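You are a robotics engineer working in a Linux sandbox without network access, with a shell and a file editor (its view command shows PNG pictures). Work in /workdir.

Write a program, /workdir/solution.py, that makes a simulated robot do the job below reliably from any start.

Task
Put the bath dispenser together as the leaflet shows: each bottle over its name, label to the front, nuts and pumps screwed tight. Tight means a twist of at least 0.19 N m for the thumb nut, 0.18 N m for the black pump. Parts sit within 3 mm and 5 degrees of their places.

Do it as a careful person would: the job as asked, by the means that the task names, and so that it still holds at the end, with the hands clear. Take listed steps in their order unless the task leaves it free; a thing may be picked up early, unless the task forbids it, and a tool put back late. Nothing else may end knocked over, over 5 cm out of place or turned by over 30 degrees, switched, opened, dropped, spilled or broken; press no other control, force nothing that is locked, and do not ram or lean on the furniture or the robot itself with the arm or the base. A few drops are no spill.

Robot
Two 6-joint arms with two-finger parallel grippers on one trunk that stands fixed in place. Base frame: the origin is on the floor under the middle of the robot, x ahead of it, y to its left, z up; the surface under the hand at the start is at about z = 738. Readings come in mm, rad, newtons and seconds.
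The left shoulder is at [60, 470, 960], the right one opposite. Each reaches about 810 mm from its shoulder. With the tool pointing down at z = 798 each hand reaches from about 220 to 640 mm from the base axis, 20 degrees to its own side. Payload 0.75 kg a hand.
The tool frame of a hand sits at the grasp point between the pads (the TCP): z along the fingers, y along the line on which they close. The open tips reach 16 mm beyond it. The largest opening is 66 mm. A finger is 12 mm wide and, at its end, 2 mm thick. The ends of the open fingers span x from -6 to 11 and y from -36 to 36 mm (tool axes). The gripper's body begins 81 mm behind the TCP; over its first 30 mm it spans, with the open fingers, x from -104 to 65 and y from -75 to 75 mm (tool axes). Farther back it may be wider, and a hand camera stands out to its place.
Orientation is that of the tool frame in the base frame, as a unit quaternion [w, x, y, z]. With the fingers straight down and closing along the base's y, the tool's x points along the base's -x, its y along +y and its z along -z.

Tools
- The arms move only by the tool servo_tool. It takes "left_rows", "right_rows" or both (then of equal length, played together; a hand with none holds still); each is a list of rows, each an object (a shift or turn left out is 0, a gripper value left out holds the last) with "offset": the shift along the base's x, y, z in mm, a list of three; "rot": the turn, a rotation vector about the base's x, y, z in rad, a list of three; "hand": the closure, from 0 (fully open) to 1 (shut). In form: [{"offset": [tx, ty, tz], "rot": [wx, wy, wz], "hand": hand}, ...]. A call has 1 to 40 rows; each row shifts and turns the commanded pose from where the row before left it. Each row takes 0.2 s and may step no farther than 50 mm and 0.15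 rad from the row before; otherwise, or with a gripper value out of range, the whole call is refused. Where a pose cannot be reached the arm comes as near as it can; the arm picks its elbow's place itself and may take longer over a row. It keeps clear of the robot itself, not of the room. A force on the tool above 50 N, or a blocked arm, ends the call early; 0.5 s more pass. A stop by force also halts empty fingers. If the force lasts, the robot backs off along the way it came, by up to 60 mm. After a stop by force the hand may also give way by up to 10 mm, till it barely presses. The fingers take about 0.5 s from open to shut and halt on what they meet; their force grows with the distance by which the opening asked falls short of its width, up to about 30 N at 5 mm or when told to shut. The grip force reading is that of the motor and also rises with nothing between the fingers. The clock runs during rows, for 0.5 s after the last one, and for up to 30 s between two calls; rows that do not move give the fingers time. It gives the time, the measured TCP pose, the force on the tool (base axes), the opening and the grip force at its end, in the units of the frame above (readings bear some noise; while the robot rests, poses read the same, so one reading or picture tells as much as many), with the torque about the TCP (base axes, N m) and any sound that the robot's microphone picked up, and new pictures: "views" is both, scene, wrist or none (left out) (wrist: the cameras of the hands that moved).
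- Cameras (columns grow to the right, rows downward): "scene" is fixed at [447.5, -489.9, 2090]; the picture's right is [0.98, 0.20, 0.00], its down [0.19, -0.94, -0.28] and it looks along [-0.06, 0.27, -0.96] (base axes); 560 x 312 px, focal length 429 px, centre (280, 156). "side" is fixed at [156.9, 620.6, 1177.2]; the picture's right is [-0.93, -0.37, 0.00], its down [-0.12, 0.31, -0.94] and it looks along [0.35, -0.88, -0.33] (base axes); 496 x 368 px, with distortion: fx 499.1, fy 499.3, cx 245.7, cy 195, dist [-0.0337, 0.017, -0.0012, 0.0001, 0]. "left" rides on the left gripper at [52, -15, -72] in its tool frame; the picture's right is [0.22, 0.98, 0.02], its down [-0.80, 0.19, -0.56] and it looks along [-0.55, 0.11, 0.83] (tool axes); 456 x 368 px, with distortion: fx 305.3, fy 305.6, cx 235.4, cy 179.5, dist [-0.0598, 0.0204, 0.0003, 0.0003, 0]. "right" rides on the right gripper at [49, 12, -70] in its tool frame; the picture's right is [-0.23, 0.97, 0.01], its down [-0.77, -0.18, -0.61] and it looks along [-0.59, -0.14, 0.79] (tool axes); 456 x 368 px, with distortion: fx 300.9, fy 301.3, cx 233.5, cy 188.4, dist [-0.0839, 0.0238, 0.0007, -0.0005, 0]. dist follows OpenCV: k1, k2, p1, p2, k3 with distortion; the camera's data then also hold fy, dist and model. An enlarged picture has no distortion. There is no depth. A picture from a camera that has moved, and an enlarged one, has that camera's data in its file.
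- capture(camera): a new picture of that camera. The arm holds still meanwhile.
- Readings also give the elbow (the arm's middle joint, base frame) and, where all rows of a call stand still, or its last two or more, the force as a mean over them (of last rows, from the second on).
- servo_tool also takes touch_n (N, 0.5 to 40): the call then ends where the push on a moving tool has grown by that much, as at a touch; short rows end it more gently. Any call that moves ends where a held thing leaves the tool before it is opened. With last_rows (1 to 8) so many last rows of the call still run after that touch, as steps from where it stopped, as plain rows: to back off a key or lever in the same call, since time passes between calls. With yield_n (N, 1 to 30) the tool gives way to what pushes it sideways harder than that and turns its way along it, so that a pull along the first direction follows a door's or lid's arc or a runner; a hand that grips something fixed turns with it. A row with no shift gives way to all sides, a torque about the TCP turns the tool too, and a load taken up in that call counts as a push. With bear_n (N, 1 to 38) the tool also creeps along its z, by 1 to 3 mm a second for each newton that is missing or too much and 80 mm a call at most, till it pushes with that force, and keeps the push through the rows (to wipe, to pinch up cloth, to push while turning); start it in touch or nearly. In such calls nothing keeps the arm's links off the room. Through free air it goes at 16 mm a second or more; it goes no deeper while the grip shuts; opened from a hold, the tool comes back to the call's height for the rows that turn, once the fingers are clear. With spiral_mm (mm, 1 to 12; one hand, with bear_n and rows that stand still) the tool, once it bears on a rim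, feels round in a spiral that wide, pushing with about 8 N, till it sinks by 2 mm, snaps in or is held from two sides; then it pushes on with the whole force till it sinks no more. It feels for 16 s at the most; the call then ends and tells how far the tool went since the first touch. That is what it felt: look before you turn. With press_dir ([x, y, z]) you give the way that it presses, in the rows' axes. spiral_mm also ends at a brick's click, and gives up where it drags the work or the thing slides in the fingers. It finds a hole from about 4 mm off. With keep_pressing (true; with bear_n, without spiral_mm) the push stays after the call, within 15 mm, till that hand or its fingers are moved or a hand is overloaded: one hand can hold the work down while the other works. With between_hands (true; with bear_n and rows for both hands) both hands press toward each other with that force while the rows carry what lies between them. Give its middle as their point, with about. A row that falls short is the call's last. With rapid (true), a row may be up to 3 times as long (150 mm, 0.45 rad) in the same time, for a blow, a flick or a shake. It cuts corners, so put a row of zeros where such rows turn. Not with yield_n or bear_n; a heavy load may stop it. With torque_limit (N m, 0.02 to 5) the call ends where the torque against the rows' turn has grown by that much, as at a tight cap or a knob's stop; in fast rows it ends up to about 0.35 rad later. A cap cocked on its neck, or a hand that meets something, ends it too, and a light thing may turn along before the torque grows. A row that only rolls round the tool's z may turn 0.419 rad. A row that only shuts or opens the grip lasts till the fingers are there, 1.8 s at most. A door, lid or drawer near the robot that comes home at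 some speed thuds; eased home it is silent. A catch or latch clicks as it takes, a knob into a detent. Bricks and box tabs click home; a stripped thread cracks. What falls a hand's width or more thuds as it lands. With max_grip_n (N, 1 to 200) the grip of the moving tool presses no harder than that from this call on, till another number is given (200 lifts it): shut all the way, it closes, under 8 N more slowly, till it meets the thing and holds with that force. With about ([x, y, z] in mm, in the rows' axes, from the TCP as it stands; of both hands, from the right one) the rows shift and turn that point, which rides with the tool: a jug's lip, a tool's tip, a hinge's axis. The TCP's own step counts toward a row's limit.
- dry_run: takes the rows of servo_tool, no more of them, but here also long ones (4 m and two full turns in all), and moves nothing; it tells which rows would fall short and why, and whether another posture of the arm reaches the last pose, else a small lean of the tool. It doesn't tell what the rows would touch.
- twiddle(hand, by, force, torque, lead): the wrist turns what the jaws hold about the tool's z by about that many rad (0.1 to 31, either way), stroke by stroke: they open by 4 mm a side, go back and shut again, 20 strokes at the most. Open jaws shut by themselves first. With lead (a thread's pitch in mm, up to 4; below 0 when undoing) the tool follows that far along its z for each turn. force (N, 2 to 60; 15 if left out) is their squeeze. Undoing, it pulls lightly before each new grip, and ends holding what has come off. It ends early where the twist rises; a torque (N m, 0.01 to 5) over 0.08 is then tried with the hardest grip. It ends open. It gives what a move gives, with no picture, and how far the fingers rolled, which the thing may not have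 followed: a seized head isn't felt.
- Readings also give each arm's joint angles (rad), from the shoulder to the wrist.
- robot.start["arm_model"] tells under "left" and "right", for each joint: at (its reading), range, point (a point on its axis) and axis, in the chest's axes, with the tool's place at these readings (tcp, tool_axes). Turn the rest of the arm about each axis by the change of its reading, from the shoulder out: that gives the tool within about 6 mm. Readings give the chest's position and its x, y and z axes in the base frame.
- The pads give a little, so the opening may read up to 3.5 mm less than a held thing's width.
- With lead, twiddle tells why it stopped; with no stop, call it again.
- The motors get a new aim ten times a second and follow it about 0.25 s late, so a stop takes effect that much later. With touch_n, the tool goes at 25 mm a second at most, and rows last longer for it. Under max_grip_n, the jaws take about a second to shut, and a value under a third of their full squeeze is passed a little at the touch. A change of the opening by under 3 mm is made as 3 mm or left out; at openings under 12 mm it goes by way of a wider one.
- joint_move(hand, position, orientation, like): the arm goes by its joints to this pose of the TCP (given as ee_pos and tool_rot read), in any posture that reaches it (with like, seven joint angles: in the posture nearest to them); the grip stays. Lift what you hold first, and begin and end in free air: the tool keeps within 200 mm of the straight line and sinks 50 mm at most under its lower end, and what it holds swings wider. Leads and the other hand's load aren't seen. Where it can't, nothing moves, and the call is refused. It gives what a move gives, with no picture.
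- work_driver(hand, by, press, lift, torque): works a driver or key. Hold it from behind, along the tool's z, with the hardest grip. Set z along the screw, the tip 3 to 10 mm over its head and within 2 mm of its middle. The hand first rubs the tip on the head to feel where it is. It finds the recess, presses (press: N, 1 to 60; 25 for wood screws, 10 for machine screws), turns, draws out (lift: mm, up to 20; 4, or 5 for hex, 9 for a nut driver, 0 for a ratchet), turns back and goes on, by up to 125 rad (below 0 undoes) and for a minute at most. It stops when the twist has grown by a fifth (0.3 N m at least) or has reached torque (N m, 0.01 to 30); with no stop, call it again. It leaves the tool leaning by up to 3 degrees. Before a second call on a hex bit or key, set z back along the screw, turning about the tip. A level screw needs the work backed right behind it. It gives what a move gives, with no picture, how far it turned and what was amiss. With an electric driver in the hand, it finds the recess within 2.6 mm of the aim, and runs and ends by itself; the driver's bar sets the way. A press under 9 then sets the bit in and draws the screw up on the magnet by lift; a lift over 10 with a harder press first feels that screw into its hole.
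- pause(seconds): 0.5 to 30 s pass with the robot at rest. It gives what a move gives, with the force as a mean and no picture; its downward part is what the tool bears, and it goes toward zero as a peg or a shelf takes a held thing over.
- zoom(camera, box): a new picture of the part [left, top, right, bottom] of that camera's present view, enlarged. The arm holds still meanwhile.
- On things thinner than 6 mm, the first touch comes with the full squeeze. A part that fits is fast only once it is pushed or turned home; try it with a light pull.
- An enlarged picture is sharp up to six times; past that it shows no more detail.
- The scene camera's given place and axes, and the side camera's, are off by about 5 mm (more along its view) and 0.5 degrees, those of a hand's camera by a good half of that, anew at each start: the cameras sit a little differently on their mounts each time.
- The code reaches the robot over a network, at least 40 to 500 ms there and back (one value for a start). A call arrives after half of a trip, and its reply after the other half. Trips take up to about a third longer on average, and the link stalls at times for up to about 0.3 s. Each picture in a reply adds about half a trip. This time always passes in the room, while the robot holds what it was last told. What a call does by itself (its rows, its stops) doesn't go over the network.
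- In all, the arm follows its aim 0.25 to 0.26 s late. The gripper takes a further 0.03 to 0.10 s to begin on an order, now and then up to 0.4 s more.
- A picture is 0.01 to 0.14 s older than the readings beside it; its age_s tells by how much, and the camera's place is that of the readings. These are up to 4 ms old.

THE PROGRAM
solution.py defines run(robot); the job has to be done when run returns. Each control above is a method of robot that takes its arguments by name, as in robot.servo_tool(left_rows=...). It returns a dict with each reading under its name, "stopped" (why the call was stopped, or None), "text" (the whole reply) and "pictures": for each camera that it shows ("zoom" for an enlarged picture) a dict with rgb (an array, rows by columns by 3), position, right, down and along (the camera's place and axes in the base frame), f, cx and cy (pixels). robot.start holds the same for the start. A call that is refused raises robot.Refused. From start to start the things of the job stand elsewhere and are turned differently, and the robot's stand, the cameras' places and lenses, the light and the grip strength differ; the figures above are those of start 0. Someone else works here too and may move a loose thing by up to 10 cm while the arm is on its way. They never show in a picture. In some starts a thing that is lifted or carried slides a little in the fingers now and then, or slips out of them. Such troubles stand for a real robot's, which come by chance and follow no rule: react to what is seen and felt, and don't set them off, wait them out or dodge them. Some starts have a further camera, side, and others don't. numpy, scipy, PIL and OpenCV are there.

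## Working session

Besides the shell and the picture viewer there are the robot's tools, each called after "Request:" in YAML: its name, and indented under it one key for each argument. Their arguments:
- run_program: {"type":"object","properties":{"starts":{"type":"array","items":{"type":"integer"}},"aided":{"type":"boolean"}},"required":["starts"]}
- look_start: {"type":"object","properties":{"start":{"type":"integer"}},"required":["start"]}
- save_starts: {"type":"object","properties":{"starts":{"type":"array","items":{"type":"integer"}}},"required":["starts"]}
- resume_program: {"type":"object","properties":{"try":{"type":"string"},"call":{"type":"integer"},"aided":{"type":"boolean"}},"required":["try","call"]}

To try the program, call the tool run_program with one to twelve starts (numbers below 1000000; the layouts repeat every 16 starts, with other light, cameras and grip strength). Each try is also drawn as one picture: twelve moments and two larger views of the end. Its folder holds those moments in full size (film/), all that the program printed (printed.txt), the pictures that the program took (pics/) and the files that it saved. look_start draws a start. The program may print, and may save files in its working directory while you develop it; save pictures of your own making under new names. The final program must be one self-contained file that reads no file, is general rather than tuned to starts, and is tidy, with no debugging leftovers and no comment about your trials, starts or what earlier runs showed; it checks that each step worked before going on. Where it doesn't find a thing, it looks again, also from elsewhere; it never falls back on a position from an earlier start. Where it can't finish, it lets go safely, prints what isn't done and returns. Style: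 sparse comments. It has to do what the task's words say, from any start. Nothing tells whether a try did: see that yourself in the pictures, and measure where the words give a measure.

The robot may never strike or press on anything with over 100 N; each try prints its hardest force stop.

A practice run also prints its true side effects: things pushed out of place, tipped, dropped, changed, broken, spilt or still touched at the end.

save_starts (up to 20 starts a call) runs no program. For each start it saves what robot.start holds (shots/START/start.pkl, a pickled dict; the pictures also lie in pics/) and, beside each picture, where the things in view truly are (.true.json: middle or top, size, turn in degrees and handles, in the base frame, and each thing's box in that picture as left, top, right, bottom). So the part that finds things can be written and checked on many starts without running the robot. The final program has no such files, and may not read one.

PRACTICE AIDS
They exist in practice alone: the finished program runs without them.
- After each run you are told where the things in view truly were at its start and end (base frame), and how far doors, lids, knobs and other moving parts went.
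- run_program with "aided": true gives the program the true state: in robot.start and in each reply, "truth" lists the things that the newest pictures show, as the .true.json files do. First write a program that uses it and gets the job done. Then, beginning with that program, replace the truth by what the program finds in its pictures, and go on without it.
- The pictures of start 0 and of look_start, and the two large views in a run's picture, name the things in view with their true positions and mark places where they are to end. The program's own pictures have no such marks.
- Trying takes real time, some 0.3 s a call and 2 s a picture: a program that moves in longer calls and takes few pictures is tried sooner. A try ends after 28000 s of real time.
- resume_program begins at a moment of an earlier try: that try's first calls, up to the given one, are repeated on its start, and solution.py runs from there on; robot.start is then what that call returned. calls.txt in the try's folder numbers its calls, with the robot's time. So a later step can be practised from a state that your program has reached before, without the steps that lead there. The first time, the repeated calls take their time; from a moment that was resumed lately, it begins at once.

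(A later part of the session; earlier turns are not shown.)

View /workdir/tmp/m.png

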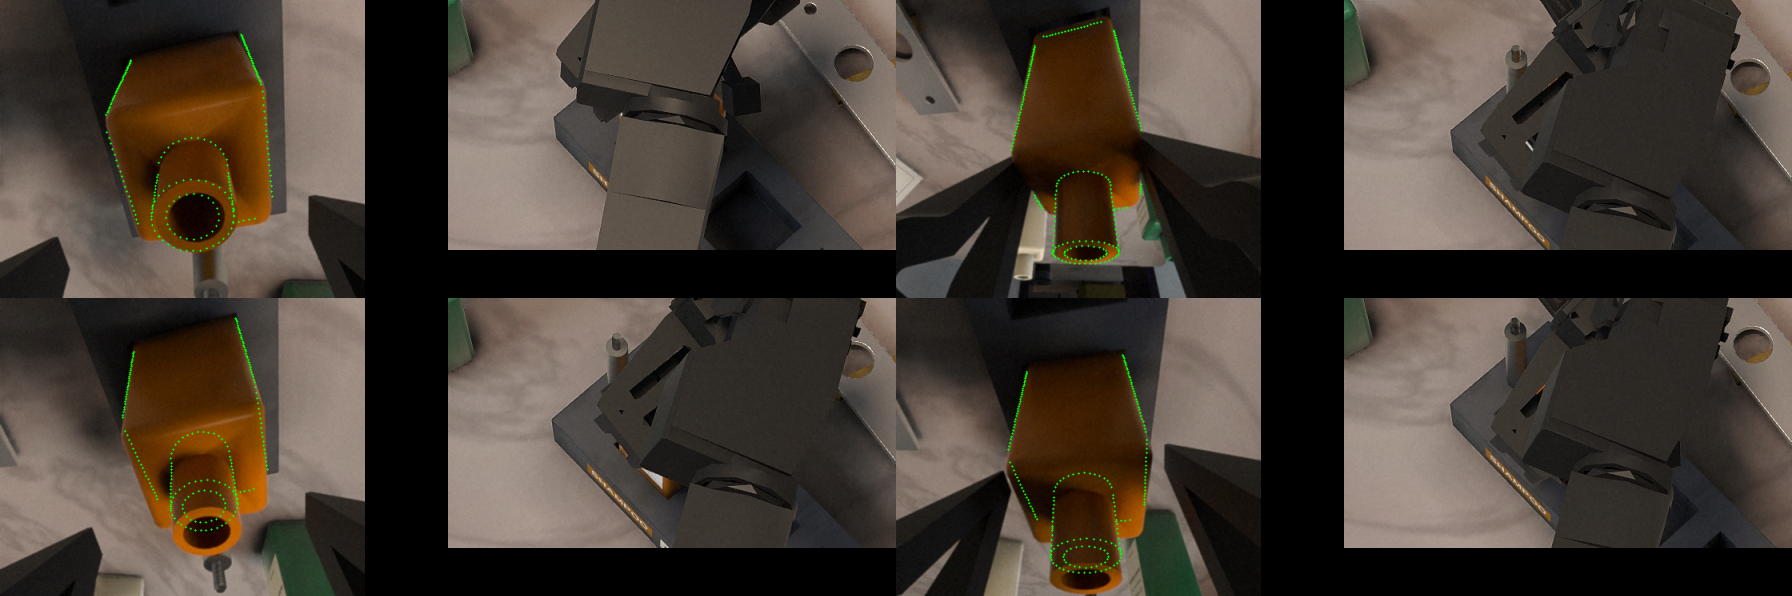

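```bash
cd /workdir && wc -l src/*.py && cat src/a_geom.py src/b_camera.py src/c_shapes.py
```

```text
  162 src/a_geom.py
  242 src/b_camera.py
  154 src/c_shapes.py
   63 src/d_vision.py
  243 src/e_find.py
  230 src/f_arm.py
  345 src/g_plan.py
   98 src/h_cell.py
  226 src/i_hand.py
  197 src/j_job.py
 1960 total
"""Assembles the bath dispenser: bottles, locking plate, thumb nuts, pumps.

Lengths are in mm and angles in rad; poses are 4x4 matrices in the base frame.
"""
import collections
import contextlib
import copy
import itertools

import cv2
import numpy as np
from scipy.spatial.transform import Rotation

X, Y, Z = np.eye(3)
PI = np.pi


class Failed(Exception):
    """A step did not work."""


# ---------------------------------------------------------------- geometry

def norm(v):
    return np.linalg.norm(v, axis=-1)


def unit(v):
    return v / np.maximum(norm(v), 1e-9)[..., None]


def wrap(angle, period=2 * PI):
    return (angle + period / 2) % period - period / 2


def heading(v):
    return np.arctan2(v[1], v[0])


def level(angle):
    return np.stack([np.cos(angle), np.sin(angle), np.zeros_like(angle)], -1)


def rot(vector):
    return cv2.Rodrigues(np.asarray(vector, float))[0]


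def rotvec(R):
    return Rotation.from_matrix(R[:3, :3]).as_rotvec()


def pose(p=(0, 0, 0), R=np.eye(3)):
    T = np.eye(4)
    T[:3, :3], T[:3, 3] = R, p
    return T


def inv(T):
    return pose(-T[:3, :3].T @ T[:3, 3], T[:3, :3].T)


def apply(T, points):
    return np.asarray(points, float) @ T[:3, :3].T + T[:3, 3]


def shifted(T, by):
    return pose(T[:3, 3] + by, T[:3, :3])


def turned(T, vector, about):
    R = rot(vector)
    return pose(about - R @ about, R) @ T


def aligning(a, b):
    """Rotation vector that takes direction a to direction b."""
    axis = np.cross(a, b)
    return unit(axis) * np.arctan2(norm(axis), a @ b)


def yaw_of(T):
    return heading(T[:3, 0])


def twist_of(T):
    """The share of a turn that is about the vertical."""
    return np.arctan2(T[1, 0] - T[0, 1], T[0, 0] + T[1, 1])


def tilt_of(T):
    return np.arccos(np.clip(T[2, 2], -1, 1))


def tool_axes(yaw, lean=0.0, side=0.0):
    """Fingers down, then leaned so that they point along yaw; side leans them across it."""
    return rot(Z * yaw) @ rot(-Y * lean) @ rot(X * side) @ np.diag([-1.0, 1, -1])


# ---------------------------------------------------------------- kinematics

UPPER_ARM = np.array([59.55, 0, 300])
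FOREARM, HAND = 300.0, 199.8
BEND = np.arctan2(UPPER_ARM[0], UPPER_ARM[2])
FLANGE = np.array([[0, 0, 1], [0, 1, 0], [-1, 0, 0.0]])
Q_MIN = np.array([-2.0, -1.2, 0.42, -2.0, 0.2, -2.98])
Q_MAX = np.array([2.0, 1.17, 2.75, 2.0, 2.12, 2.98])


def chain(q):
    """Tool pose, elbow and wrist relative to the shoulder."""
    waist = rot(Z * q[0])
    elbow = waist @ rot(Y * q[1]) @ UPPER_ARM
    R = waist @ rot(Y * (q[1] + q[2] - PI / 2))
    wrist = elbow + R[:, 0] * FOREARM
    R = R @ rot(X * q[3]) @ rot(Y * q[4]) @ rot(X * q[5])
    return pose(wrist + R[:, 0] * HAND, R @ FLANGE), elbow, wrist


def unchain(T):
    """Joint angles for a tool pose relative to the shoulder; too far gives a straight arm."""
    wrist = T[:3, 3] - T[:3, 2] * HAND
    upper = norm(UPPER_ARM)
    fold = np.arccos(np.clip((wrist @ wrist - upper ** 2 - FOREARM ** 2) / (2 * upper * FOREARM), -1, 1))
    lift = (np.arctan2(norm(wrist[:2]), wrist[2]) - BEND
            - np.arctan2(FOREARM * np.sin(fold), upper + FOREARM * np.cos(fold)))
    M = (rot(Z * heading(wrist)) @ rot(Y * (lift + fold + BEND - PI / 2))).T @ T[:3, :3] @ FLANGE.T
    return np.array([heading(wrist), lift, fold + BEND, np.arctan2(M[1, 0], -M[2, 0]),
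                     np.arccos(np.clip(M[0, 0], -1, 1)), np.arctan2(M[0, 1], M[0, 2])])


def within_limits(q, margin=0.0):
    return bool(np.all(q > Q_MIN + margin) and np.all(q < Q_MAX - margin))


class Kinematics:
    """Maps motor readings to true poses. The errors: joint zeros, base tilt and shift, sag, camera mount."""
    SPREAD = np.r_[0.03, 0.01, 0.015, 0.05, 0.03, 0.03, 0.008, 0.008, 1.5, 1.5, 1.5, 0.003, 0.003,
                   3, 3, 3, 0.005, 0.005, 0.005]
    LENS = np.array([50.0, 0, -70])

    def __init__(self, shoulder, errors=np.zeros(19)):
        e = errors * self.SPREAD
        self.shoulder, self.errors, self.zeros, self.sag = shoulder, errors, e[:6], e[11:13]
        self.base = turned(pose(shoulder + e[8:11]), np.r_[e[6:8], 0], shoulder - 127 * Z)
        self.mount = turned(pose(e[13:16]), e[16:19], self.LENS)

    def bent(self, q):
        pitch = q[1] + q[2] + q[4] * np.cos(q[3])
        return self.zeros + [0, self.sag[0] * np.sin(q[1] + BEND), 0, 0, self.sag[1] * np.sin(pitch), 0]

    def tool(self, q):
        return self.base @ chain(q + self.bent(q))[0]

    def joints(self, T):
        q = unchain(inv(self.base) @ T)
        return q - self.bent(q - self.zeros)

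    def as_read(self, q):
        return shifted(chain(q)[0], self.shoulder)

    def camera(self, q, given):
        return self.tool(q) @ self.mount @ inv(self.as_read(q)) @ given
# ---------------------------------------------------------------- pictures

def blur(image, sigma):
    return cv2.GaussianBlur(image, (0, 0), sigma)


def sample(image, uv):
    uv = uv.astype(np.float32)
    return cv2.remap(image, uv[..., 0], uv[..., 1], cv2.INTER_LINEAR)


class View:
    """An undistorted picture; T is the best known pose of its camera."""

    def __init__(self, data, arm=None):
        u, _, vt = np.linalg.svd(np.array([data['right'], data['down'], data['along']]).T)
        self.given = self.T = pose(data['position'], u @ vt)
        self.rgb, self.f = np.asarray(data['rgb']), data['f']
        self.centre = np.array([data['cx'], data['cy']]) - 0.5
        self.valid = np.pad(np.ones(np.array(self.rgb.shape[:2]) - 4, np.uint8), 2)
        self.name, self.q = (arm.name, arm.q) if arm else ('scene', None)

    @property
    def eye(self):
        return self.T[:3, 3]

    def depth(self, points):
        return (points - self.eye) @ self.T[:3, 2]

    def pixels(self, points):
        c = (points - self.eye) @ self.T[:3, :3]
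        return self.centre + self.f * c[..., :2] / np.maximum(c[..., 2:], 1.0)

    def shows(self, points):
        uv = self.pixels(np.asarray(points, float)).reshape(1, -1, 2)
        return sample(self.valid, uv)[0] > 0

    def hull(self, points):
        return cv2.convexHull(self.pixels(points).round().astype(np.int32))

    def cover(self, points):
        cv2.fillConvexPoly(self.valid, self.hull(points), 0)

    def cover_balls(self, balls):
        balls = balls[self.depth(balls[:, :3]) > 20]
        for (u, v), r in zip(self.pixels(balls[:, :3]), (balls[:, 3] + 8) * self.f / self.depth(balls[:, :3])):
            cv2.circle(self.valid, (int(u), int(v)), int(r), 0, -1)

    def box_around(self, points, margin):
        size = np.array(self.valid.shape[::-1], float)
        uv, pad = self.pixels(points), margin * self.f / np.maximum(self.depth(points), 60)[:, None]
        low, high = np.clip((uv - pad).min(0), 0, size), np.clip((uv + pad).max(0), 0, size)
        part = size * np.clip(((high - low) / size).max(), 1 / 6, 1)
        corner = np.clip((low + high - part) / 2, 0, size - part)
        return np.r_[corner, np.minimum(corner + part, size)]

    def smooth(self, sigma, window=np.s_[:]):
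        return blur(16 * np.sqrt(self.rgb[window].astype(np.float32) + 8), max(sigma, 0.7))

    def smooth_at(self, uv, sigma):
        last = np.array(self.valid.shape[::-1]) - 1
        (u, v), (U, V) = np.clip([uv.min((0, 1)) - 3 * sigma - 3, uv.max((0, 1)) + 3 * sigma + 3], 0, last).astype(int)
        return sample(self.smooth(sigma, np.s_[v:V + 1, u:U + 1]), uv - (u, v))

    def colours(self, points):
        return sample(self.rgb, self.pixels(points)[None])[0].astype(float)

    def flattened(self, image, corner, shape, z, step=1.0):
        """The image as seen on the level plane z (rows along y), and where it is valid."""
        K = np.array([[self.f, 0, self.centre[0]], [0, self.f, self.centre[1]], [0, 0, 1]])
        H = K @ self.T[:3, :3].T @ np.c_[X * step, Y * step, np.r_[corner, z] - self.eye]
        flat, valid = [cv2.warpPerspective(a, H, tuple(shape), flags=cv2.INTER_LINEAR | cv2.WARP_INVERSE_MAP)
                       for a in (image, self.valid.astype(np.float32))]
        ahead = H[2, 0] * np.arange(shape[0]) + H[2, 1] * np.arange(shape[1])[:, None] + H[2, 2] > 0
        return flat, (valid > 0.99) & ahead


def changed(before, after, also):
    """The later view, valid only round what differs from the earlier one and round some sets of points."""
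    differs = 0
    for a, b in zip(cv2.split(before.rgb), cv2.split(after.rgb)):
        gain = np.log((blur(b.astype(np.float32), 1.5) + 12) / (blur(a.astype(np.float32), 1.5) + 12))
        differs += (gain - np.median(gain[after.valid > 0])) ** 2
    marks = cv2.erode((differs > 0.01) * before.valid * after.valid, np.ones((3, 3)))
    for points in also:
        cv2.fillConvexPoly(marks, after.hull(points), 1)
    view = copy.copy(after)
    view.valid = cv2.dilate(marks, np.ones((25, 25))) * after.valid
    return view


def stitched(tiles):
    """One large view from enlarged pictures of the same camera."""
    f = tiles[0].f
    spans = np.array([(c - t.centre) * f / t.f for t in tiles for c in (0, np.array(t.valid.shape[::-1]))])
    centre, size = -spans.min(0), tuple(np.ptp(spans, axis=0).astype(int))
    total, count = np.zeros(size[::-1] + (3,), np.float32), np.zeros(size[::-1], np.float32)
    for t in tiles:
        M = np.c_[np.eye(2) * f / t.f, centre - t.centre * f / t.f]
        inside = cv2.warpAffine(t.valid.astype(np.float32), M, size) > 0.99
        total += cv2.warpAffine(t.rgb, M, size, flags=cv2.INTER_CUBIC) * inside[..., None]
        count += inside
    whole = tiles[0]
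    whole.rgb = (total / np.maximum(count, 1)[..., None]).round().astype(np.uint8)
    whole.centre, whole.valid = centre, (count > 0).astype(np.uint8)
    return whole


# ---------------------------------------------------------------- calibration on the veins of the table top

AREA_CORNER, AREA_SIZE = np.array([170, -680]), np.array([740, 1300])


def veins(view, corner, shape, z):
    grey = view.rgb.astype(np.float32).mean(2)
    flat, valid = view.flattened(grey, corner, shape, z)
    if valid.any():
        valid &= blur(flat, 1) > 0.45 * np.percentile(flat[valid], 70)
    valid = cv2.erode(valid.astype(np.uint8), np.ones((5, 5))).astype(np.float32)
    flat = np.log(flat + 8) * valid
    fine, coarse = [blur(flat, s) / (blur(valid, s) + 1e-6) for s in (1, 4)]
    band = (fine - coarse) * valid
    return band / np.sqrt(blur(band * band, 4) + 1e-4), valid


def match_patches(image, chart, usable, half, reach, step):
    """Rows of (place in the image, place in the chart)."""
    cover = cv2.boxFilter(usable, -1, (2 * half + 1,) * 2)
    rim, pairs = half + reach, []
    for y in range(rim, image.shape[0] - rim - 1, step):
        for x in range(rim, image.shape[1] - rim - 1, step):
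            if cover[y, x] < 0.8:
                continue
            score = cv2.matchTemplate(chart[y - rim:y + rim + 1, x - rim:x + rim + 1],
                                      image[y - half:y + half + 1, x - half:x + half + 1], cv2.TM_CCORR_NORMED)
            _, best, _, (i, j) = cv2.minMaxLoc(score)
            if best < 0.4 or not (0 < i < 2 * reach and 0 < j < 2 * reach):
                continue
            s = score[j - 1:j + 2, i - 1:i + 2]
            mixed = (s[0, 2] + s[2, 0] - s[0, 0] - s[2, 2]) / 4
            curve = np.array([[2 * best - s[1, 0] - s[1, 2], mixed], [mixed, 2 * best - s[0, 1] - s[2, 1]]])
            if np.linalg.det(curve) > 1e-6:
                d = np.linalg.solve(curve, [(s[1, 2] - s[1, 0]) / 2, (s[2, 1] - s[0, 1]) / 2])
                if np.abs(d).max() < 1.2:
                    pairs.append([x, y, x + i - reach + d[0], y + j - reach + d[1]])
    return np.array(pairs).reshape(-1, 4)


class Calibration:
    """Fits the arms' errors, the scene camera's pose and the table's height to matched veins."""
    SCENE_SPREAD = np.r_[5, 5, 7, 0.008, 0.008, 0.008, 10]
    SLACK = np.r_[0.3, 0.3, 0.3, 0.001, 0.001, 0.001]
    ROUGH_TABLE = 740.0

    def __init__(self, overview, arms):
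        self.arms, self.given, self.x, self.sights = arms, overview.given, np.zeros(7), []
        self.chart, self.charted = veins(overview, AREA_CORNER, AREA_SIZE, self.ROUGH_TABLE)
        self.scene, self.table = self.unpack(self.x)

    def unpack(self, x):
        e = x * self.SCENE_SPREAD
        return pose(self.given[:3, 3] + e[:3], rot(e[3:6]) @ self.given[:3, :3]), self.ROUGH_TABLE + e[6]

    def on_table(self, spots, x):
        scene, table = self.unpack(x)
        rays = apply(inv(self.given), spots) @ scene[:3, :3].T
        return scene[:3, 3] + rays * (table - scene[2, 3]) / rays[:, 2:]

    def add(self, view):
        """Matches a hand picture to the chart; tells whether that worked."""
        believed = view.T
        low = np.clip(view.eye[:2] - 420 - AREA_CORNER, 0, AREA_SIZE - 200).astype(int)
        high = np.minimum(low + 840, AREA_SIZE)
        window = np.s_[low[1]:high[1], low[0]:high[0]]
        sight = None
        for half, reach, step, tolerance in (20, 55, 18, 2.5), (14, 6, 14, 1.0), (12, 3, 10, 0.7):
            image, valid = veins(view, AREA_CORNER + low, high - low, self.ROUGH_TABLE)
            pairs = match_patches(image, self.chart[window], valid * self.charted[window], half, reach, step)
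            sight = None
            if len(pairs) < 12:
                break
            good = cv2.findHomography(pairs[:, :2], pairs[:, 2:], cv2.RANSAC, tolerance, maxIters=20000)[1]
            pairs = pairs[good[:, 0] > 0]
            if len(pairs) < 12:
                break
            seen, spots = [np.c_[p + AREA_CORNER + low, np.full(len(p), self.ROUGH_TABLE)]
                           for p in (pairs[:, :2], pairs[:, 2:])]
            back = inv(view.T)
            seen = apply(back, seen)
            r, t = cv2.solvePnPRefineLM(spots, seen[:, :2] / seen[:, 2:], np.eye(3), None,
                                        rotvec(back).reshape(3, 1), back[:3, 3:].copy())
            view.T = inv(pose(t[:, 0], rot(r[:, 0])))
            sight = dict(name=view.name, q=view.q, given=view.given, seen=seen, spots=spots, slack=np.zeros(6))
        near = norm(view.eye - believed[:3, 3]) < 70 and norm(rotvec(inv(view.T) @ believed)) < 0.25
        view.T = believed
        if sight is None or len(sight['spots']) < 60 or not near:
            return False
        self.sights.append(sight)
        return True

    def linearise(self, sight, variants, robust):
        """Weighted misfit of one picture and its slopes by the shared and by its own unknowns."""
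        cameras = [k.camera(sight['q'], sight['given']) for k in variants]
        moves = np.array([inv(cameras[0]) @ c for c in cameras[1:]])
        by_arm = np.c_[moves[:, :3, 3], Rotation.from_matrix(moves[:, :3, :3]).as_rotvec()].T / 1e-3
        seen = sight['seen']

        def misfit(x, move):
            c = apply(inv(cameras[0] @ pose(move[:3], rot(move[3:]))), self.on_table(sight['spots'], x))
            return (c[:, :2] / c[:, 2:] * seen[:, 2:] - seen[:, :2]).ravel()

        slack = sight['slack'] * self.SLACK
        r = misfit(self.x, slack)
        by_scene = np.array([misfit(self.x + e, slack) - r for e in np.eye(7) * 1e-3]).T / 1e-3
        by_move = np.array([misfit(self.x, slack + e) - r for e in np.eye(6) * 1e-5]).T / 1e-5
        w = (1 / np.sqrt(0.36 + 2.25 * robust * r * r))[:, None]
        return r * w[:, 0], np.c_[by_scene, by_move @ by_arm] * w, by_move * self.SLACK * w

    def solve(self, rounds=6):
        n = len(Kinematics.SPREAD)
        index = {name: np.r_[:7, 7 + i * n:7 + (i + 1) * n] for i, name in enumerate(self.arms)}
        x = np.concatenate([self.x] + [arm.kin.errors for arm in self.arms.values()])
        for left in range(rounds, 0, -1):
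            variants = {name: [Kinematics(arm.kin.shoulder, arm.kin.errors + e) for e in np.eye(n + 1, n, -1) * 1e-3]
                        for name, arm in self.arms.items()}
            H, b, own = np.eye(len(x)), -x, []
            for sight in self.sights:
                i = index[sight['name']]
                r, shared, mine = self.linearise(sight, variants[sight['name']], left < 4)
                C = np.linalg.inv(mine.T @ mine + np.eye(6) / max(1, sight['slack'] @ sight['slack'] / 9))
                B, g = shared.T @ mine, -mine.T @ r - sight['slack'] / max(1, sight['slack'] @ sight['slack'] / 9)
                H[np.ix_(i, i)] += shared.T @ shared - B @ C @ B.T
                b[i] -= shared.T @ r + B @ C @ g
                own.append((sight, i, C, B, g))
            step = np.linalg.solve(H, b)
            x = x + step
            for sight, i, C, B, g in own:
                sight['slack'] += C @ (g - B.T @ step[i])
            self.x = x[:7]
            for name, arm in self.arms.items():
                arm.kin = Kinematics(arm.kin.shoulder, x[index[name][7:]])
        self.scene, self.table = self.unpack(self.x)
# ---------------------------------------------------------------- shapes

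class Shape:
    """Upright blocks and cylinders: their edges, to be seen, and their planes, to hide and to hit things."""
    SIDES = 12

    def __init__(self, spacing=2.5):
        self.spacing = spacing
        self.lines, self.marks = np.zeros((0, 4, 3)), np.zeros((0, 2))
        self.planes = np.zeros((0, self.SIDES + 2, 4))

    def edge(self, points, along, face, other, sharp, rounding):
        self.lines = np.r_[self.lines, np.stack(np.broadcast_arrays(points, along, face, other), 1)]
        self.marks = np.r_[self.marks, np.tile([sharp and not rounding, rounding], (len(points), 1))]

    def spaced(self, a, b):
        n = max(1, int(round(norm(b - a) / self.spacing)))
        return a + (np.arange(n)[:, None] + 0.5) / n * (b - a)

    def solid(self, at, reach, low, high):
        normals = np.r_[level(np.arange(self.SIDES) * 2 * PI / self.SIDES), [Z, -Z]]
        offsets = normals @ at + np.r_[reach(normals[:-2]), high, -low]
        self.planes = np.r_[self.planes, np.c_[normals, -offsets][None]]

    def block(self, length, width, low, high, at=(0, 0), rounding=0.0, hollow=False):
        at, half = np.r_[at, 0], np.array([length / 2, width / 2, 0])
        inner = half - rounding * (X + Y)
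        for out in X, Y, -X, -Y:
            along = np.cross(Z, out)
            a, b = at + (out - along) * inner, at + (out + along) * inner
            self.edge(self.spaced(a, b) + (high - rounding) * Z, along, Z, Z if hollow else out, True, rounding)
            if not hollow:
                self.edge(self.spaced(a, b) + (low + rounding) * Z, along, -Z, out, True, rounding)
                self.edge(b + self.spaced((low + rounding) * Z, (high - rounding) * Z), Z, out, along, True, rounding)
        if not hollow:
            self.solid(at, lambda n: np.abs(n) @ inner + 0.7 * rounding, low + 0.3 * rounding, high - 0.3 * rounding)
        return self

    def cylinder(self, radius, low, high, at=(0, 0), rounding=0.0, hollow=False):
        at, n = np.r_[at, 0], max(12, int(2 * PI * radius / self.spacing))
        out = level(np.arange(n) * 2 * PI / n)
        self.edge(at + out * (radius - rounding) + (high - rounding) * Z, np.cross(Z, out),
                  Z, Z if hollow else out, True, rounding)
        if not hollow:
            self.edge(at + out * radius + low * Z, np.cross(Z, out), -Z, out, True, 0)
            for way in Z, -Z:
                self.edge(at + self.spaced(low * Z, (high - rounding) * Z), way, 0 * Z, 0 * Z, False, radius)
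            self.solid(at, lambda n: np.full(len(n), 0.965 * radius - 0.2 * rounding), low, high - 0.3 * rounding)
        return self

    def sticker(self, width, low, high, y):
        corners = np.array([[-width / 2, y, low], [width / 2, y, low], [width / 2, y, high], [-width / 2, y, high]])
        for a, b in zip(corners, np.roll(corners, 1, 0)):
            self.edge(self.spaced(a, b), unit(b - a), -Y, -Y, True, 0)
        return self

    def outline(self, eye):
        """Points of the edges that face the eye, and their directions."""
        points, along, face, other = self.lines.transpose(1, 0, 2)
        ray = eye - points
        a, b = (face * ray).sum(1) > 0, (other * ray).sum(1) >= 0
        use = (a != b) | (a & (self.marks[:, 0] > 0))
        out = unit(np.cross(along[use], ray[use]))
        out *= np.where((out * (face + other)[use]).sum(1) < 0, -1, 1)[:, None]
        return points[use] + out * self.marks[use, 1:], along[use]

    def hides(self, points, eye, margin):
        start = self.planes[..., :3] @ points.T + self.planes[..., 3:] - margin
        slope = self.planes[..., :3] @ (eye - points).T + 1e-9
        t = -start / slope
        return (np.where(slope < 0, t, 0).max(1) < np.where(slope > 0, t, 1).min(1)).any(0)

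    def distance(self, points):
        return (self.planes[..., :3] @ points.T + self.planes[..., 3:]).max(1).min(0)


# Proportions of the parts, which all share one scale. Fronts face local -y; a pump's spout points along local x.
PITCH, STUD_X = 72.0, 122.3
SLAB_TOP, FLOOR, POST_TOP, STUD_TOP = 40.0, 14.8, 121.0, 136.0
BODY_TOP, NECK_TOP = 105.3, 133.3
REST_TOP = 12.0
NUT_SET, PUMP_SET, PUMP_HOME = 131.5, 122.7, 117.3
PLATE_THICK, NUT_TOP, BLOCK_TOP, COLLAR_TOP, PUMP_TOP, TUBE = 5.0, 16.0, 105.0, 19.0, 41.5, 88.5
LABEL_LINES = (85, 1.6, 0.45), (75, 0.8, 0.5), (65, 1.8, 1.0), (42.5, 1.3, 0.3)  # height, size, darkness


def make_shapes():
    stand, plate = Shape().block(280, 90, 0, SLAB_TOP), Shape().block(276.5, 44, 0, PLATE_THICK)
    for x in -PITCH, 0, PITCH:
        stand.block(52.4, 52.4, FLOOR, SLAB_TOP, (x, 0), hollow=True)
        plate.cylinder(13.5, 0, PLATE_THICK, (x, 0), hollow=True)
    for x in -STUD_X, STUD_X:
        stand.cylinder(7, SLAB_TOP, POST_TOP, (x, 0)).cylinder(2.9, POST_TOP, STUD_TOP, (x, 0), rounding=0.8)
        plate.cylinder(4, 0, PLATE_THICK, (x, 0), hollow=True)
    return dict(
        stand=stand, plate=plate, block=Shape().block(230, 70, 0, BLOCK_TOP),
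        rest=Shape(1.5).block(11, 56, -12, 0, (-51.5, 0)).block(11, 56, -12, 0, (51.5, 0)).block(92, 17, -12, -6),
        bottle=Shape(2).block(50, 50, -0.5, BODY_TOP, rounding=6).cylinder(11.6, BODY_TOP, NECK_TOP)
        .cylinder(7.4, 0, NECK_TOP, hollow=True).sticker(40.4, 35.5, 96.5, -25.3),
        nut=Shape(1.2).cylinder(12.7, 4.5, NUT_TOP).cylinder(7, 0, 4.5).cylinder(3.3, 0, NUT_TOP, hollow=True),
        pump=Shape(1.5).cylinder(16.1, 0, COLLAR_TOP, rounding=2.6).cylinder(13.4, 27.3, PUMP_TOP, rounding=3)
        .block(22, 7, 31, 38, (21, 0), rounding=3.4).cylinder(2.5, -TUBE, 0),
        spout=Shape().block(16, 7, 28, 40, (25, 0)))


SHAPES = make_shapes()
WEIGHTS = dict(bottle=5.1, plate=2.65)  # N, at the most


class Thing:
    def __init__(self, kind, T, scale=1.0):
        self.kind, self.shape, self.T, self.scale = kind, SHAPES[kind], T, scale
        self.weight, self.signs, self.hue, self.noted = WEIGHTS.get(kind, 0) * scale ** 3, np.zeros(4), None, T

    def at(self, T):
        return Thing(self.kind, T, self.scale)

    @property
    def place(self):
        return self.T[:3, 3]

    def local(self, points):
        return (points - self.place) @ self.T[:3, :3] / self.scale

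    def point(self, local):
        return apply(self.T, np.asarray(local, float) * self.scale)

    def outline(self, eye):
        points, along = self.shape.outline(self.local(eye))
        return self.point(points), along @ self.T[:3, :3].T

    def hides(self, points, eye, margin=-0.3):
        return self.shape.hides(self.local(points), self.local(eye), margin)

    def distance(self, points):
        return self.shape.distance(self.local(points)) * self.scale

    def surface(self):
        lines, rounding = self.shape.lines[::3], self.shape.marks[::3, 1:]
        return self.point(lines[:, 0] + unit(lines[:, 2] + lines[:, 3]) * rounding)

    def core(self):
        """Points on and in the thing, leaving out a pump's tube."""
        points = self.surface()
        points = points[self.local(points)[:, 2] > -1]
        return np.r_[points, (points + points.mean(0)) / 2]

    def middle(self):
        return self.core().mean(0)

    def resting(self, R, z):
        """The thing turned as R, with its middle at x = y = 0 and its lowest point at z."""
        thing = self.at(pose(R=R))
        return self.at(pose(np.r_[-thing.middle()[:2], z - thing.surface()[:, 2].min()], R))
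```

```bash
cd /workdir && cat src/d_vision.py
```

```text
# ---------------------------------------------------------------- fitting shapes to pictures

STANDING = np.array([8, 8, 0.15, 0.0005, 0.0005, 0.15, 0])
LOOSE = np.array([8, 8, 8, 0.15, 0.15, 0.15, 0])
IN_HAND = np.array([1.5, 0.3, 1.0, 0.01, 0.05, 0.005, 0])
RISING, GROWING = np.eye(7)[2] * 3, np.eye(7)[6] * 0.02


def seen_edges(view, thing, others):
    points, along = thing.outline(view.eye)
    keep = view.shows(points)
    for other in [thing] + others:
        if keep.any():
            keep[keep] = ~other.hides(points[keep], view.eye, -0.3 if other is thing else 0.8)
    return points[keep], along[keep]


def find_edges(view, points, along, reach):
    """For each point: the direction across its edge, how far off the seen edge lies, and a weight."""
    across = unit(np.cross(along, points - view.eye))
    pixel = np.median(view.depth(points)) / view.f
    reach = max(reach, 1.2 * pixel)
    step = max(reach / 8, 0.5 * pixel)
    n = int(2 * reach / step) + 3
    offsets = np.arange(-n, n + 1) * step
    grid = (points[:, None, None] + along[:, None, None] * np.linspace(-1.2, 1.2, 5)[:, None, None]
            + across[:, None, None] * offsets[:, None])
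    profile = view.smooth_at(view.pixels(grid).reshape(len(points), -1, 2), 0.6 * step / pixel).reshape(grid.shape).mean(1)
    slope = norm(profile[:, 2:] - profile[:, :-2])
    left, middle, right = slope[:, :-2], slope[:, 1:-1], slope[:, 2:]
    worth = np.sqrt(middle) * (middle > left) * (middle >= right) * np.exp(-0.5 * (offsets[2:-2] / reach) ** 2)
    pick = np.arange(len(points)), worth.argmax(1)
    fraction = (right - left)[pick] / np.maximum(2 * (2 * middle - left - right)[pick], 1e-6)
    strength = middle[pick] * (worth[pick] > 0)
    grain = 4 * np.percentile(slope, 30) + 0.5
    return across, offsets[2:-2][pick[1]] + step * np.clip(fraction, -1, 1), strength ** 2 / (strength ** 2 + grain ** 2)


def fit(thing, views, others, spread, pivot=None, reaches=(3, 3, 2, 1.4, 1, 0.6, 0.4)):
    """Moves a thing onto its edges in the views; spread tells how freely it shifts, turns and grows
    in the pivot's frame. Returns the share of the edge points that were found, and their number."""
    pivot = pose(thing.place) if pivot is None else pivot
    held, scale, total = inv(pivot) @ thing.T, thing.scale, np.zeros(7)
    prior = np.diag(1 / np.maximum(spread, 1e-6) ** 2)
    for reach in reaches:
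        rows = []
        for view in views:
            points, along = seen_edges(view, thing, others)
            if len(points) > 5:
                across, off, weight = find_edges(view, points, along, reach)
                slopes = np.c_[across @ pivot[:3, :3], np.cross(points - pivot[:3, 3], across) @ pivot[:3, :3],
                               ((points - thing.place) * across).sum(1)]
                rows.append((slopes, off, weight))
        if not rows:
            return 0.0, 0
        slopes, off, weight = map(np.concatenate, zip(*rows))
        step = np.zeros(7)
        for _ in range(4):
            w = weight / (1 + (2 * (off - slopes @ step) / reach) ** 2) / max(reach, 0.6) ** 2
            step = np.linalg.solve(slopes.T @ (slopes * w[:, None]) + prior, slopes.T @ (w * off) - prior @ total)
        total += step
        thing.T, thing.scale = pivot @ pose(total[:3], rot(total[3:6])) @ held, scale * (1 + total[6])
    return float(np.mean(weight * (np.abs(off - slopes @ step) < 0.7))), len(off)
```

```bash
cd /workdir && cat src/i_hand.py
```

```text
# ---------------------------------------------------------------- handling parts

PLATE_ENDS = (-STUD_X, 0, 0), (STUD_X, 0, 0)
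# For a part and what takes it: the heights above its seat at which it has to pass an edge, and the points that must fit.
ENTRIES = {
    ('bottle', 'stand'): [(SLAB_TOP - FLOOR, [(25, 25, 0), (-25, -25, 0)])],
    ('plate', 'stand'): [(FLOOR + NECK_TOP - POST_TOP, PLATE_ENDS), (STUD_TOP - POST_TOP, PLATE_ENDS)],
    ('nut', 'stand'): [(STUD_TOP - NUT_SET, [(0, 0, 0)])],
    ('pump', 'bottle'): [(NECK_TOP - PUMP_SET + TUBE, [(0, 0, -TUBE)]), (NECK_TOP - PUMP_SET, [(0, 0, 0)])],
    ('pump', 'block'): [(TUBE, [(0, 0, -TUBE)])]}
PECKS = np.r_[np.zeros((2, 3)), 1.5 * level(np.arange(5) * 0.8 * PI), 3 * level(np.arange(7) * 6 * PI / 7)]
SWINGS = 0.05, 0.12, 0.2, 0.3, 0.42, 0.56
LEAD, PACE = dict(nut=1.0, pump=2.8), dict(nut=1.0, pump=0.35)
SNUG, TIGHT = 0.09, 0.26  # N m


class Handler(Cell):
    def host_of(self, part, T):
        """The thing in or on which a part at this pose sits."""
        for kind, (x, y) in ('bottle', (9, 9)), ('stand', (140, 45)), ('block', (115, 35)):
            for thing in self.every(kind):
                u, v, w = np.abs(thing.local(T[:3, 3]))
                if u < x and v < y and w > 8 and (kind != 'bottle' or part.kind == 'pump'):
                    return thing
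        return None

    def riders(self, thing):
        loose = self.besides(thing, *[arm.held for arm in self.arms.values()])
        return [rider for t in loose if self.host_of(t, t.T) is thing for rider in [t] + self.riders(t)]

    def locate(self, thing, views, spread=None, guesses=(), pivot=None, least=0.42):
        """Corrects the pose of a thing and its riders; tells whether the views show it there or at one of the guesses."""
        best, riders = None, self.riders(thing)
        if spread is None:
            spread, pivot = (STANDING, None) if tilt_of(thing.T) < 0.008 else (LOOSE, pose(thing.middle()))
        for T in [thing.T, *guesses]:
            trial = thing.at(T)
            others = self.besides(thing, *riders) + [t.at(T @ inv(thing.T) @ t.T) for t in riders]
            share, count = fit(trial, views, others, spread, pivot)
            trace('  fit', thing.kind, share, count, rel(thing.T, trial.T))  #D
            if count > 25 and share > least:
                least, best = share + 0.02, trial.T
        trace('locate', thing.kind, least - 0.02, 'LOST' if best is None else rel(thing.T, best))  #D
        if best is not None:
            for rider in riders:
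                rider.T = best @ inv(thing.T) @ rider.T
            thing.T = best
        return best is not None

    def look(self, arm, thing, margin=12, **options):
        points = thing.surface()
        views = [arm.picture(points, margin), self.from_above(points)]
        found = self.locate(thing, views, **options)
        if found and thing.kind == 'bottle':
            thing.signs += label_signs(thing, views, self.besides(thing))
        return found

    def look_at_load(self, arm):
        """Sees how the part sits in the fingers, where it may have slid or swung down."""
        part, pivot = arm.held, arm.T @ pose((PAD_X, 0, TIP - 3))
        slides = [shifted(part.T, -Z * by) for by in (4, 8, 12, 17, 23, 30)]
        swings = [turned(part.T, by * pivot[:3, 1], pivot[:3, 3]) for by in np.outer(SWINGS, (-1, 1)).flat]
        if not self.look(arm, part, spread=IN_HAND, guesses=slides + swings, pivot=pivot):
            raise Failed(f'the {part.kind} does not sit well in the fingers')
        arm.grip = inv(arm.T) @ part.T

    def look_at_host(self, arm, host):
        if host.kind == 'bottle':
            self.look_at_host(arm, self.host_of(host, host.T))
        elif not self.look(arm, host, least=0.3):
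            raise Failed(f'the {host.kind} has moved')

    def take(self, arm, grasp, part):
        self.travel(arm, backed_off(part.T @ grasp.T))
        arm.open(grasp.opening)
        for _ in range(2):
            if not self.look(arm, part):
                raise Failed(f'the {part.kind} is not where it was')
            T = part.T @ grasp.T
            if arm.T[2, 3] > T[2, 3] + 30:
                arm.slide(backed_off(T, 20))
        arm.settle(backed_off(T, 14 if grasp.in_hole else 8), 2, slack=4)
        if apply(T, fingers(0))[..., 2].min() < self.table + 1.5:
            arm.settle(arm.raised(T, 4), 1.2, slack=2.5)
            arm.lower(T[2, 3] - 5, 3)
        else:
            arm.settle(T, 1.2)
        arm.shut()
        trace('gripped', part.kind, arm.width, grasp.width, rel(T, arm.T))  #D
        if abs(arm.width + 1.5 - grasp.width) > 5:
            raise Failed(f'the fingers missed the {part.kind}')
        arm.held, arm.grip = part, inv(grasp.T)
        arm.grip[::2, 3] = (inv(arm.T) @ part.T)[::2, 3]

    def drag(self, arm, grasp, spot):
        part, rest = arm.held, self.every('rest')[0]
        pulled_along = spot @ inv(part.T) @ rest.T
        arm.slide(shifted(spot @ inv(arm.grip), Z), 0.15)
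        self.let_go(arm)
        part.T = pose(np.r_[part.place[:2], spot[2, 3]], rot(Z * yaw_of(part.T)))
        if not self.look(arm, part, guesses=[turned(part.T, Z * by, (spot @ grasp.T)[:3, 3]) for by in (-0.04, 0.04)]):
            raise Failed('the plate did not follow')
        self.look(arm, rest, guesses=[pulled_along], least=0.3)

    def lift(self, arm, grasp):
        if arm.held.kind == 'bottle' and arm.strain(arm.T):
            trace('HAUL', arm.strain(arm.T), self.haul(arm))  #D
            arm.slide(shifted(arm.T, self.haul(arm) + 4 * Z), 0.3)
        arm.slide(shifted(arm.T, Z * grasp.lift), 0.3)
        self.look_at_load(arm)

    def put(self, arm, grasp, spot):
        part, host = arm.held, self.host_of(arm.held, spot)
        entries = ENTRIES.get((part.kind, host.kind), []) if host else []
        seat = inv(host.T) @ spot if host else spot

        def tool(height):
            T = shifted(host.T @ seat if host else seat, Z * height) @ inv(arm.grip)
            if arm.solve(T, -0.04) is not None:
                return T
            if host:
                raise Failed(f'the {part.kind} cannot be set down as it is held')
            return shifted(spot @ grasp.T, Z * height)

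        self.travel(arm, tool(grasp.lift + 4))
        for height, points in entries:
            for aside in PECKS:
                self.look_at_load(arm)
                self.look_at_host(arm, host)
                T = shifted(tool(height * part.scale), aside)
                arm.settle(arm.raised(T, 6), 0.8, apply(arm.grip, np.array(points) * part.scale), 2.5)
                passed = arm.lower(T[2, 3] - min(height / 2, 4))
                trace('PECK', part.kind, height, aside[:2], passed, rel(T @ arm.grip, part.T))  #D
                if passed:
                    break
                arm.slide(arm.spared(shifted(arm.T, 9 * Z)), 0.25)
            else:
                raise Failed(f'the {part.kind} does not go in')
            if height > TUBE:
                arm.slide(tool((height - TUBE + 14) * part.scale), 0.25)
        if entries:
            if arm.T[2, 3] > tool(8)[2, 3]:
                arm.slide(arm.spared(tool(4)), 0.2)
        else:
            self.look_at_load(arm)
            arm.settle(arm.raised(tool(0), 14), 3, slack=4)
        arm.lower(tool(0)[2, 3] - 12, 6)
        trace('SEATED', part.kind, rel(tool(0) @ arm.grip, part.T))  #D
        resting = host.T @ seat if host else shifted(spot, (part.middle() - part.at(spot).middle()) * (X + Y))
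        self.let_go(arm)
        as_held, part.T = part.T, resting
        if not self.look(arm, part, guesses=[as_held]):
            raise Failed(f'the {part.kind} did not stay as it was put')

    def let_go(self, arm):
        arm.follow([arm.q])
        arm.held = None
        arm.open(arm.width + 16)
        arm.slide(backed_off(arm.T))

    def grip_round(self, arm, part, yaw, lean, views):
        """Takes a new grip on a seated nut or pump, from just above it."""
        before = part.T
        views = views + [arm.picture(part.core())]
        if not self.locate(part, views, np.array([3, 3, 1, 0.0005, 0.0005, 0.2 * (part.kind == 'pump'), 0])):
            raise Failed(f'the {part.kind} has left its thread')
        if norm((part.T - before)[:2, 3]) > 2.5:
            seen = part.T
            self.look_at_host(arm, self.host_of(part, before))
            part.T = seen
        grasp = round_grasp(part, yaw, lean)
        T = pose(part.place) @ grasp.T
        if arm.T[2, 3] > T[2, 3] + 20:
            arm.slide(backed_off(T, 5), 0.7)
        arm.settle(T, slack=1.2)
        arm.shut()
        if abs(arm.width + 1.5 - grasp.width) > 4:
            raise Failed(f'the fingers missed the {part.kind}')

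    def stroke(self, arm, part, span, pace, limit):
        """Turns the gripped part clockwise; returns the angle, and whether the twist reached the limit."""
        start, centre = arm.kin.tool(arm.q), part.place

        def screwed(T, angle):
            return shifted(turned(T, -Z * angle, centre), -Z * LEAD[part.kind] * angle / (2 * PI))

        path = [arm.kin.joints(shifted(screwed(start, angle), -Z)) for angle in np.linspace(0, span, int(span / 0.08) + 2)[1:]]
        stop = arm.follow(path, pace, torque_limit=limit)['stopped']
        angle = wrap(yaw_of(start @ inv(arm.T)) - span / 2) + span / 2
        trace('stroke', part.kind, arm.name, '%.0f of %.0f' % (np.degrees(angle), np.degrees(span)), limit, bool(stop), 'tw', arm.torque[2], 'w', arm.width, arm.force, apply(arm.T @ inv(start), centre) - centre, 'z', self.stand.local(centre)[2])  #D
        part.T = screwed(part.T, angle)
        return angle, 'torque' in (stop or '')

    def screw(self, part):
        """Runs the part down in long strokes, then tightens it in slow ones till two in a row meet the full twist."""
        sweeps, opening = self.sweeps(part), round_grasp(part, 0, 0).opening
        arm, last, views = None, None, []
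        snug, slow, firm, total = SNUG, 0, 0, 0.0
        for _ in range(70):
            now, lean, yaws = self.next_stroke(part, sweeps, arm)
            yaws = yaws[:44]
            if part.kind == 'nut' and last == (now, lean):
                back = np.linspace(yaws[0] - angle, yaws[0], int(abs(angle) / 0.1) + 2)
                arm.go([arm.kin.joints(pose(part.place + 5 * Z) @ round_grasp(part, yaw, lean).T) for yaw in back], 2)
            else:
                if arm:
                    arm.slide(backed_off(arm.T), 0.7)
                arm, last = now, (now, lean)
                self.travel(arm, backed_off(pose(part.place) @ round_grasp(part, yaws[0], lean).T))
                if abs(arm.width - opening) > 3:
                    arm.open(opening)
            self.grip_round(arm, part, yaws[0], lean, views)
            span = yaws[0] - yaws[-1]
            angle, met = self.stroke(arm, part, *((min(span, 0.45), 0.115, TIGHT) if slow else (span, PACE[part.kind], snug)))
            arm.open(opening)
            total += angle
            firm = firm + 1 if slow and met else 0
            if firm == 2 or total * LEAD[part.kind] > 2 * PI * 10:
                break
            snug += 0.03 * (slow == 1 and not met)
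            slow = 3 if met else max(slow - 1, 0)
            views = [arm.picture(part.core())]
        arm.slide(backed_off(arm.T))
        trace('SCREWED', part.kind, firm, total / 2 / PI, self.stand.local(part.place))  #D
        if firm < 2:
            raise Failed(f'the {part.kind} does not get tight')
```

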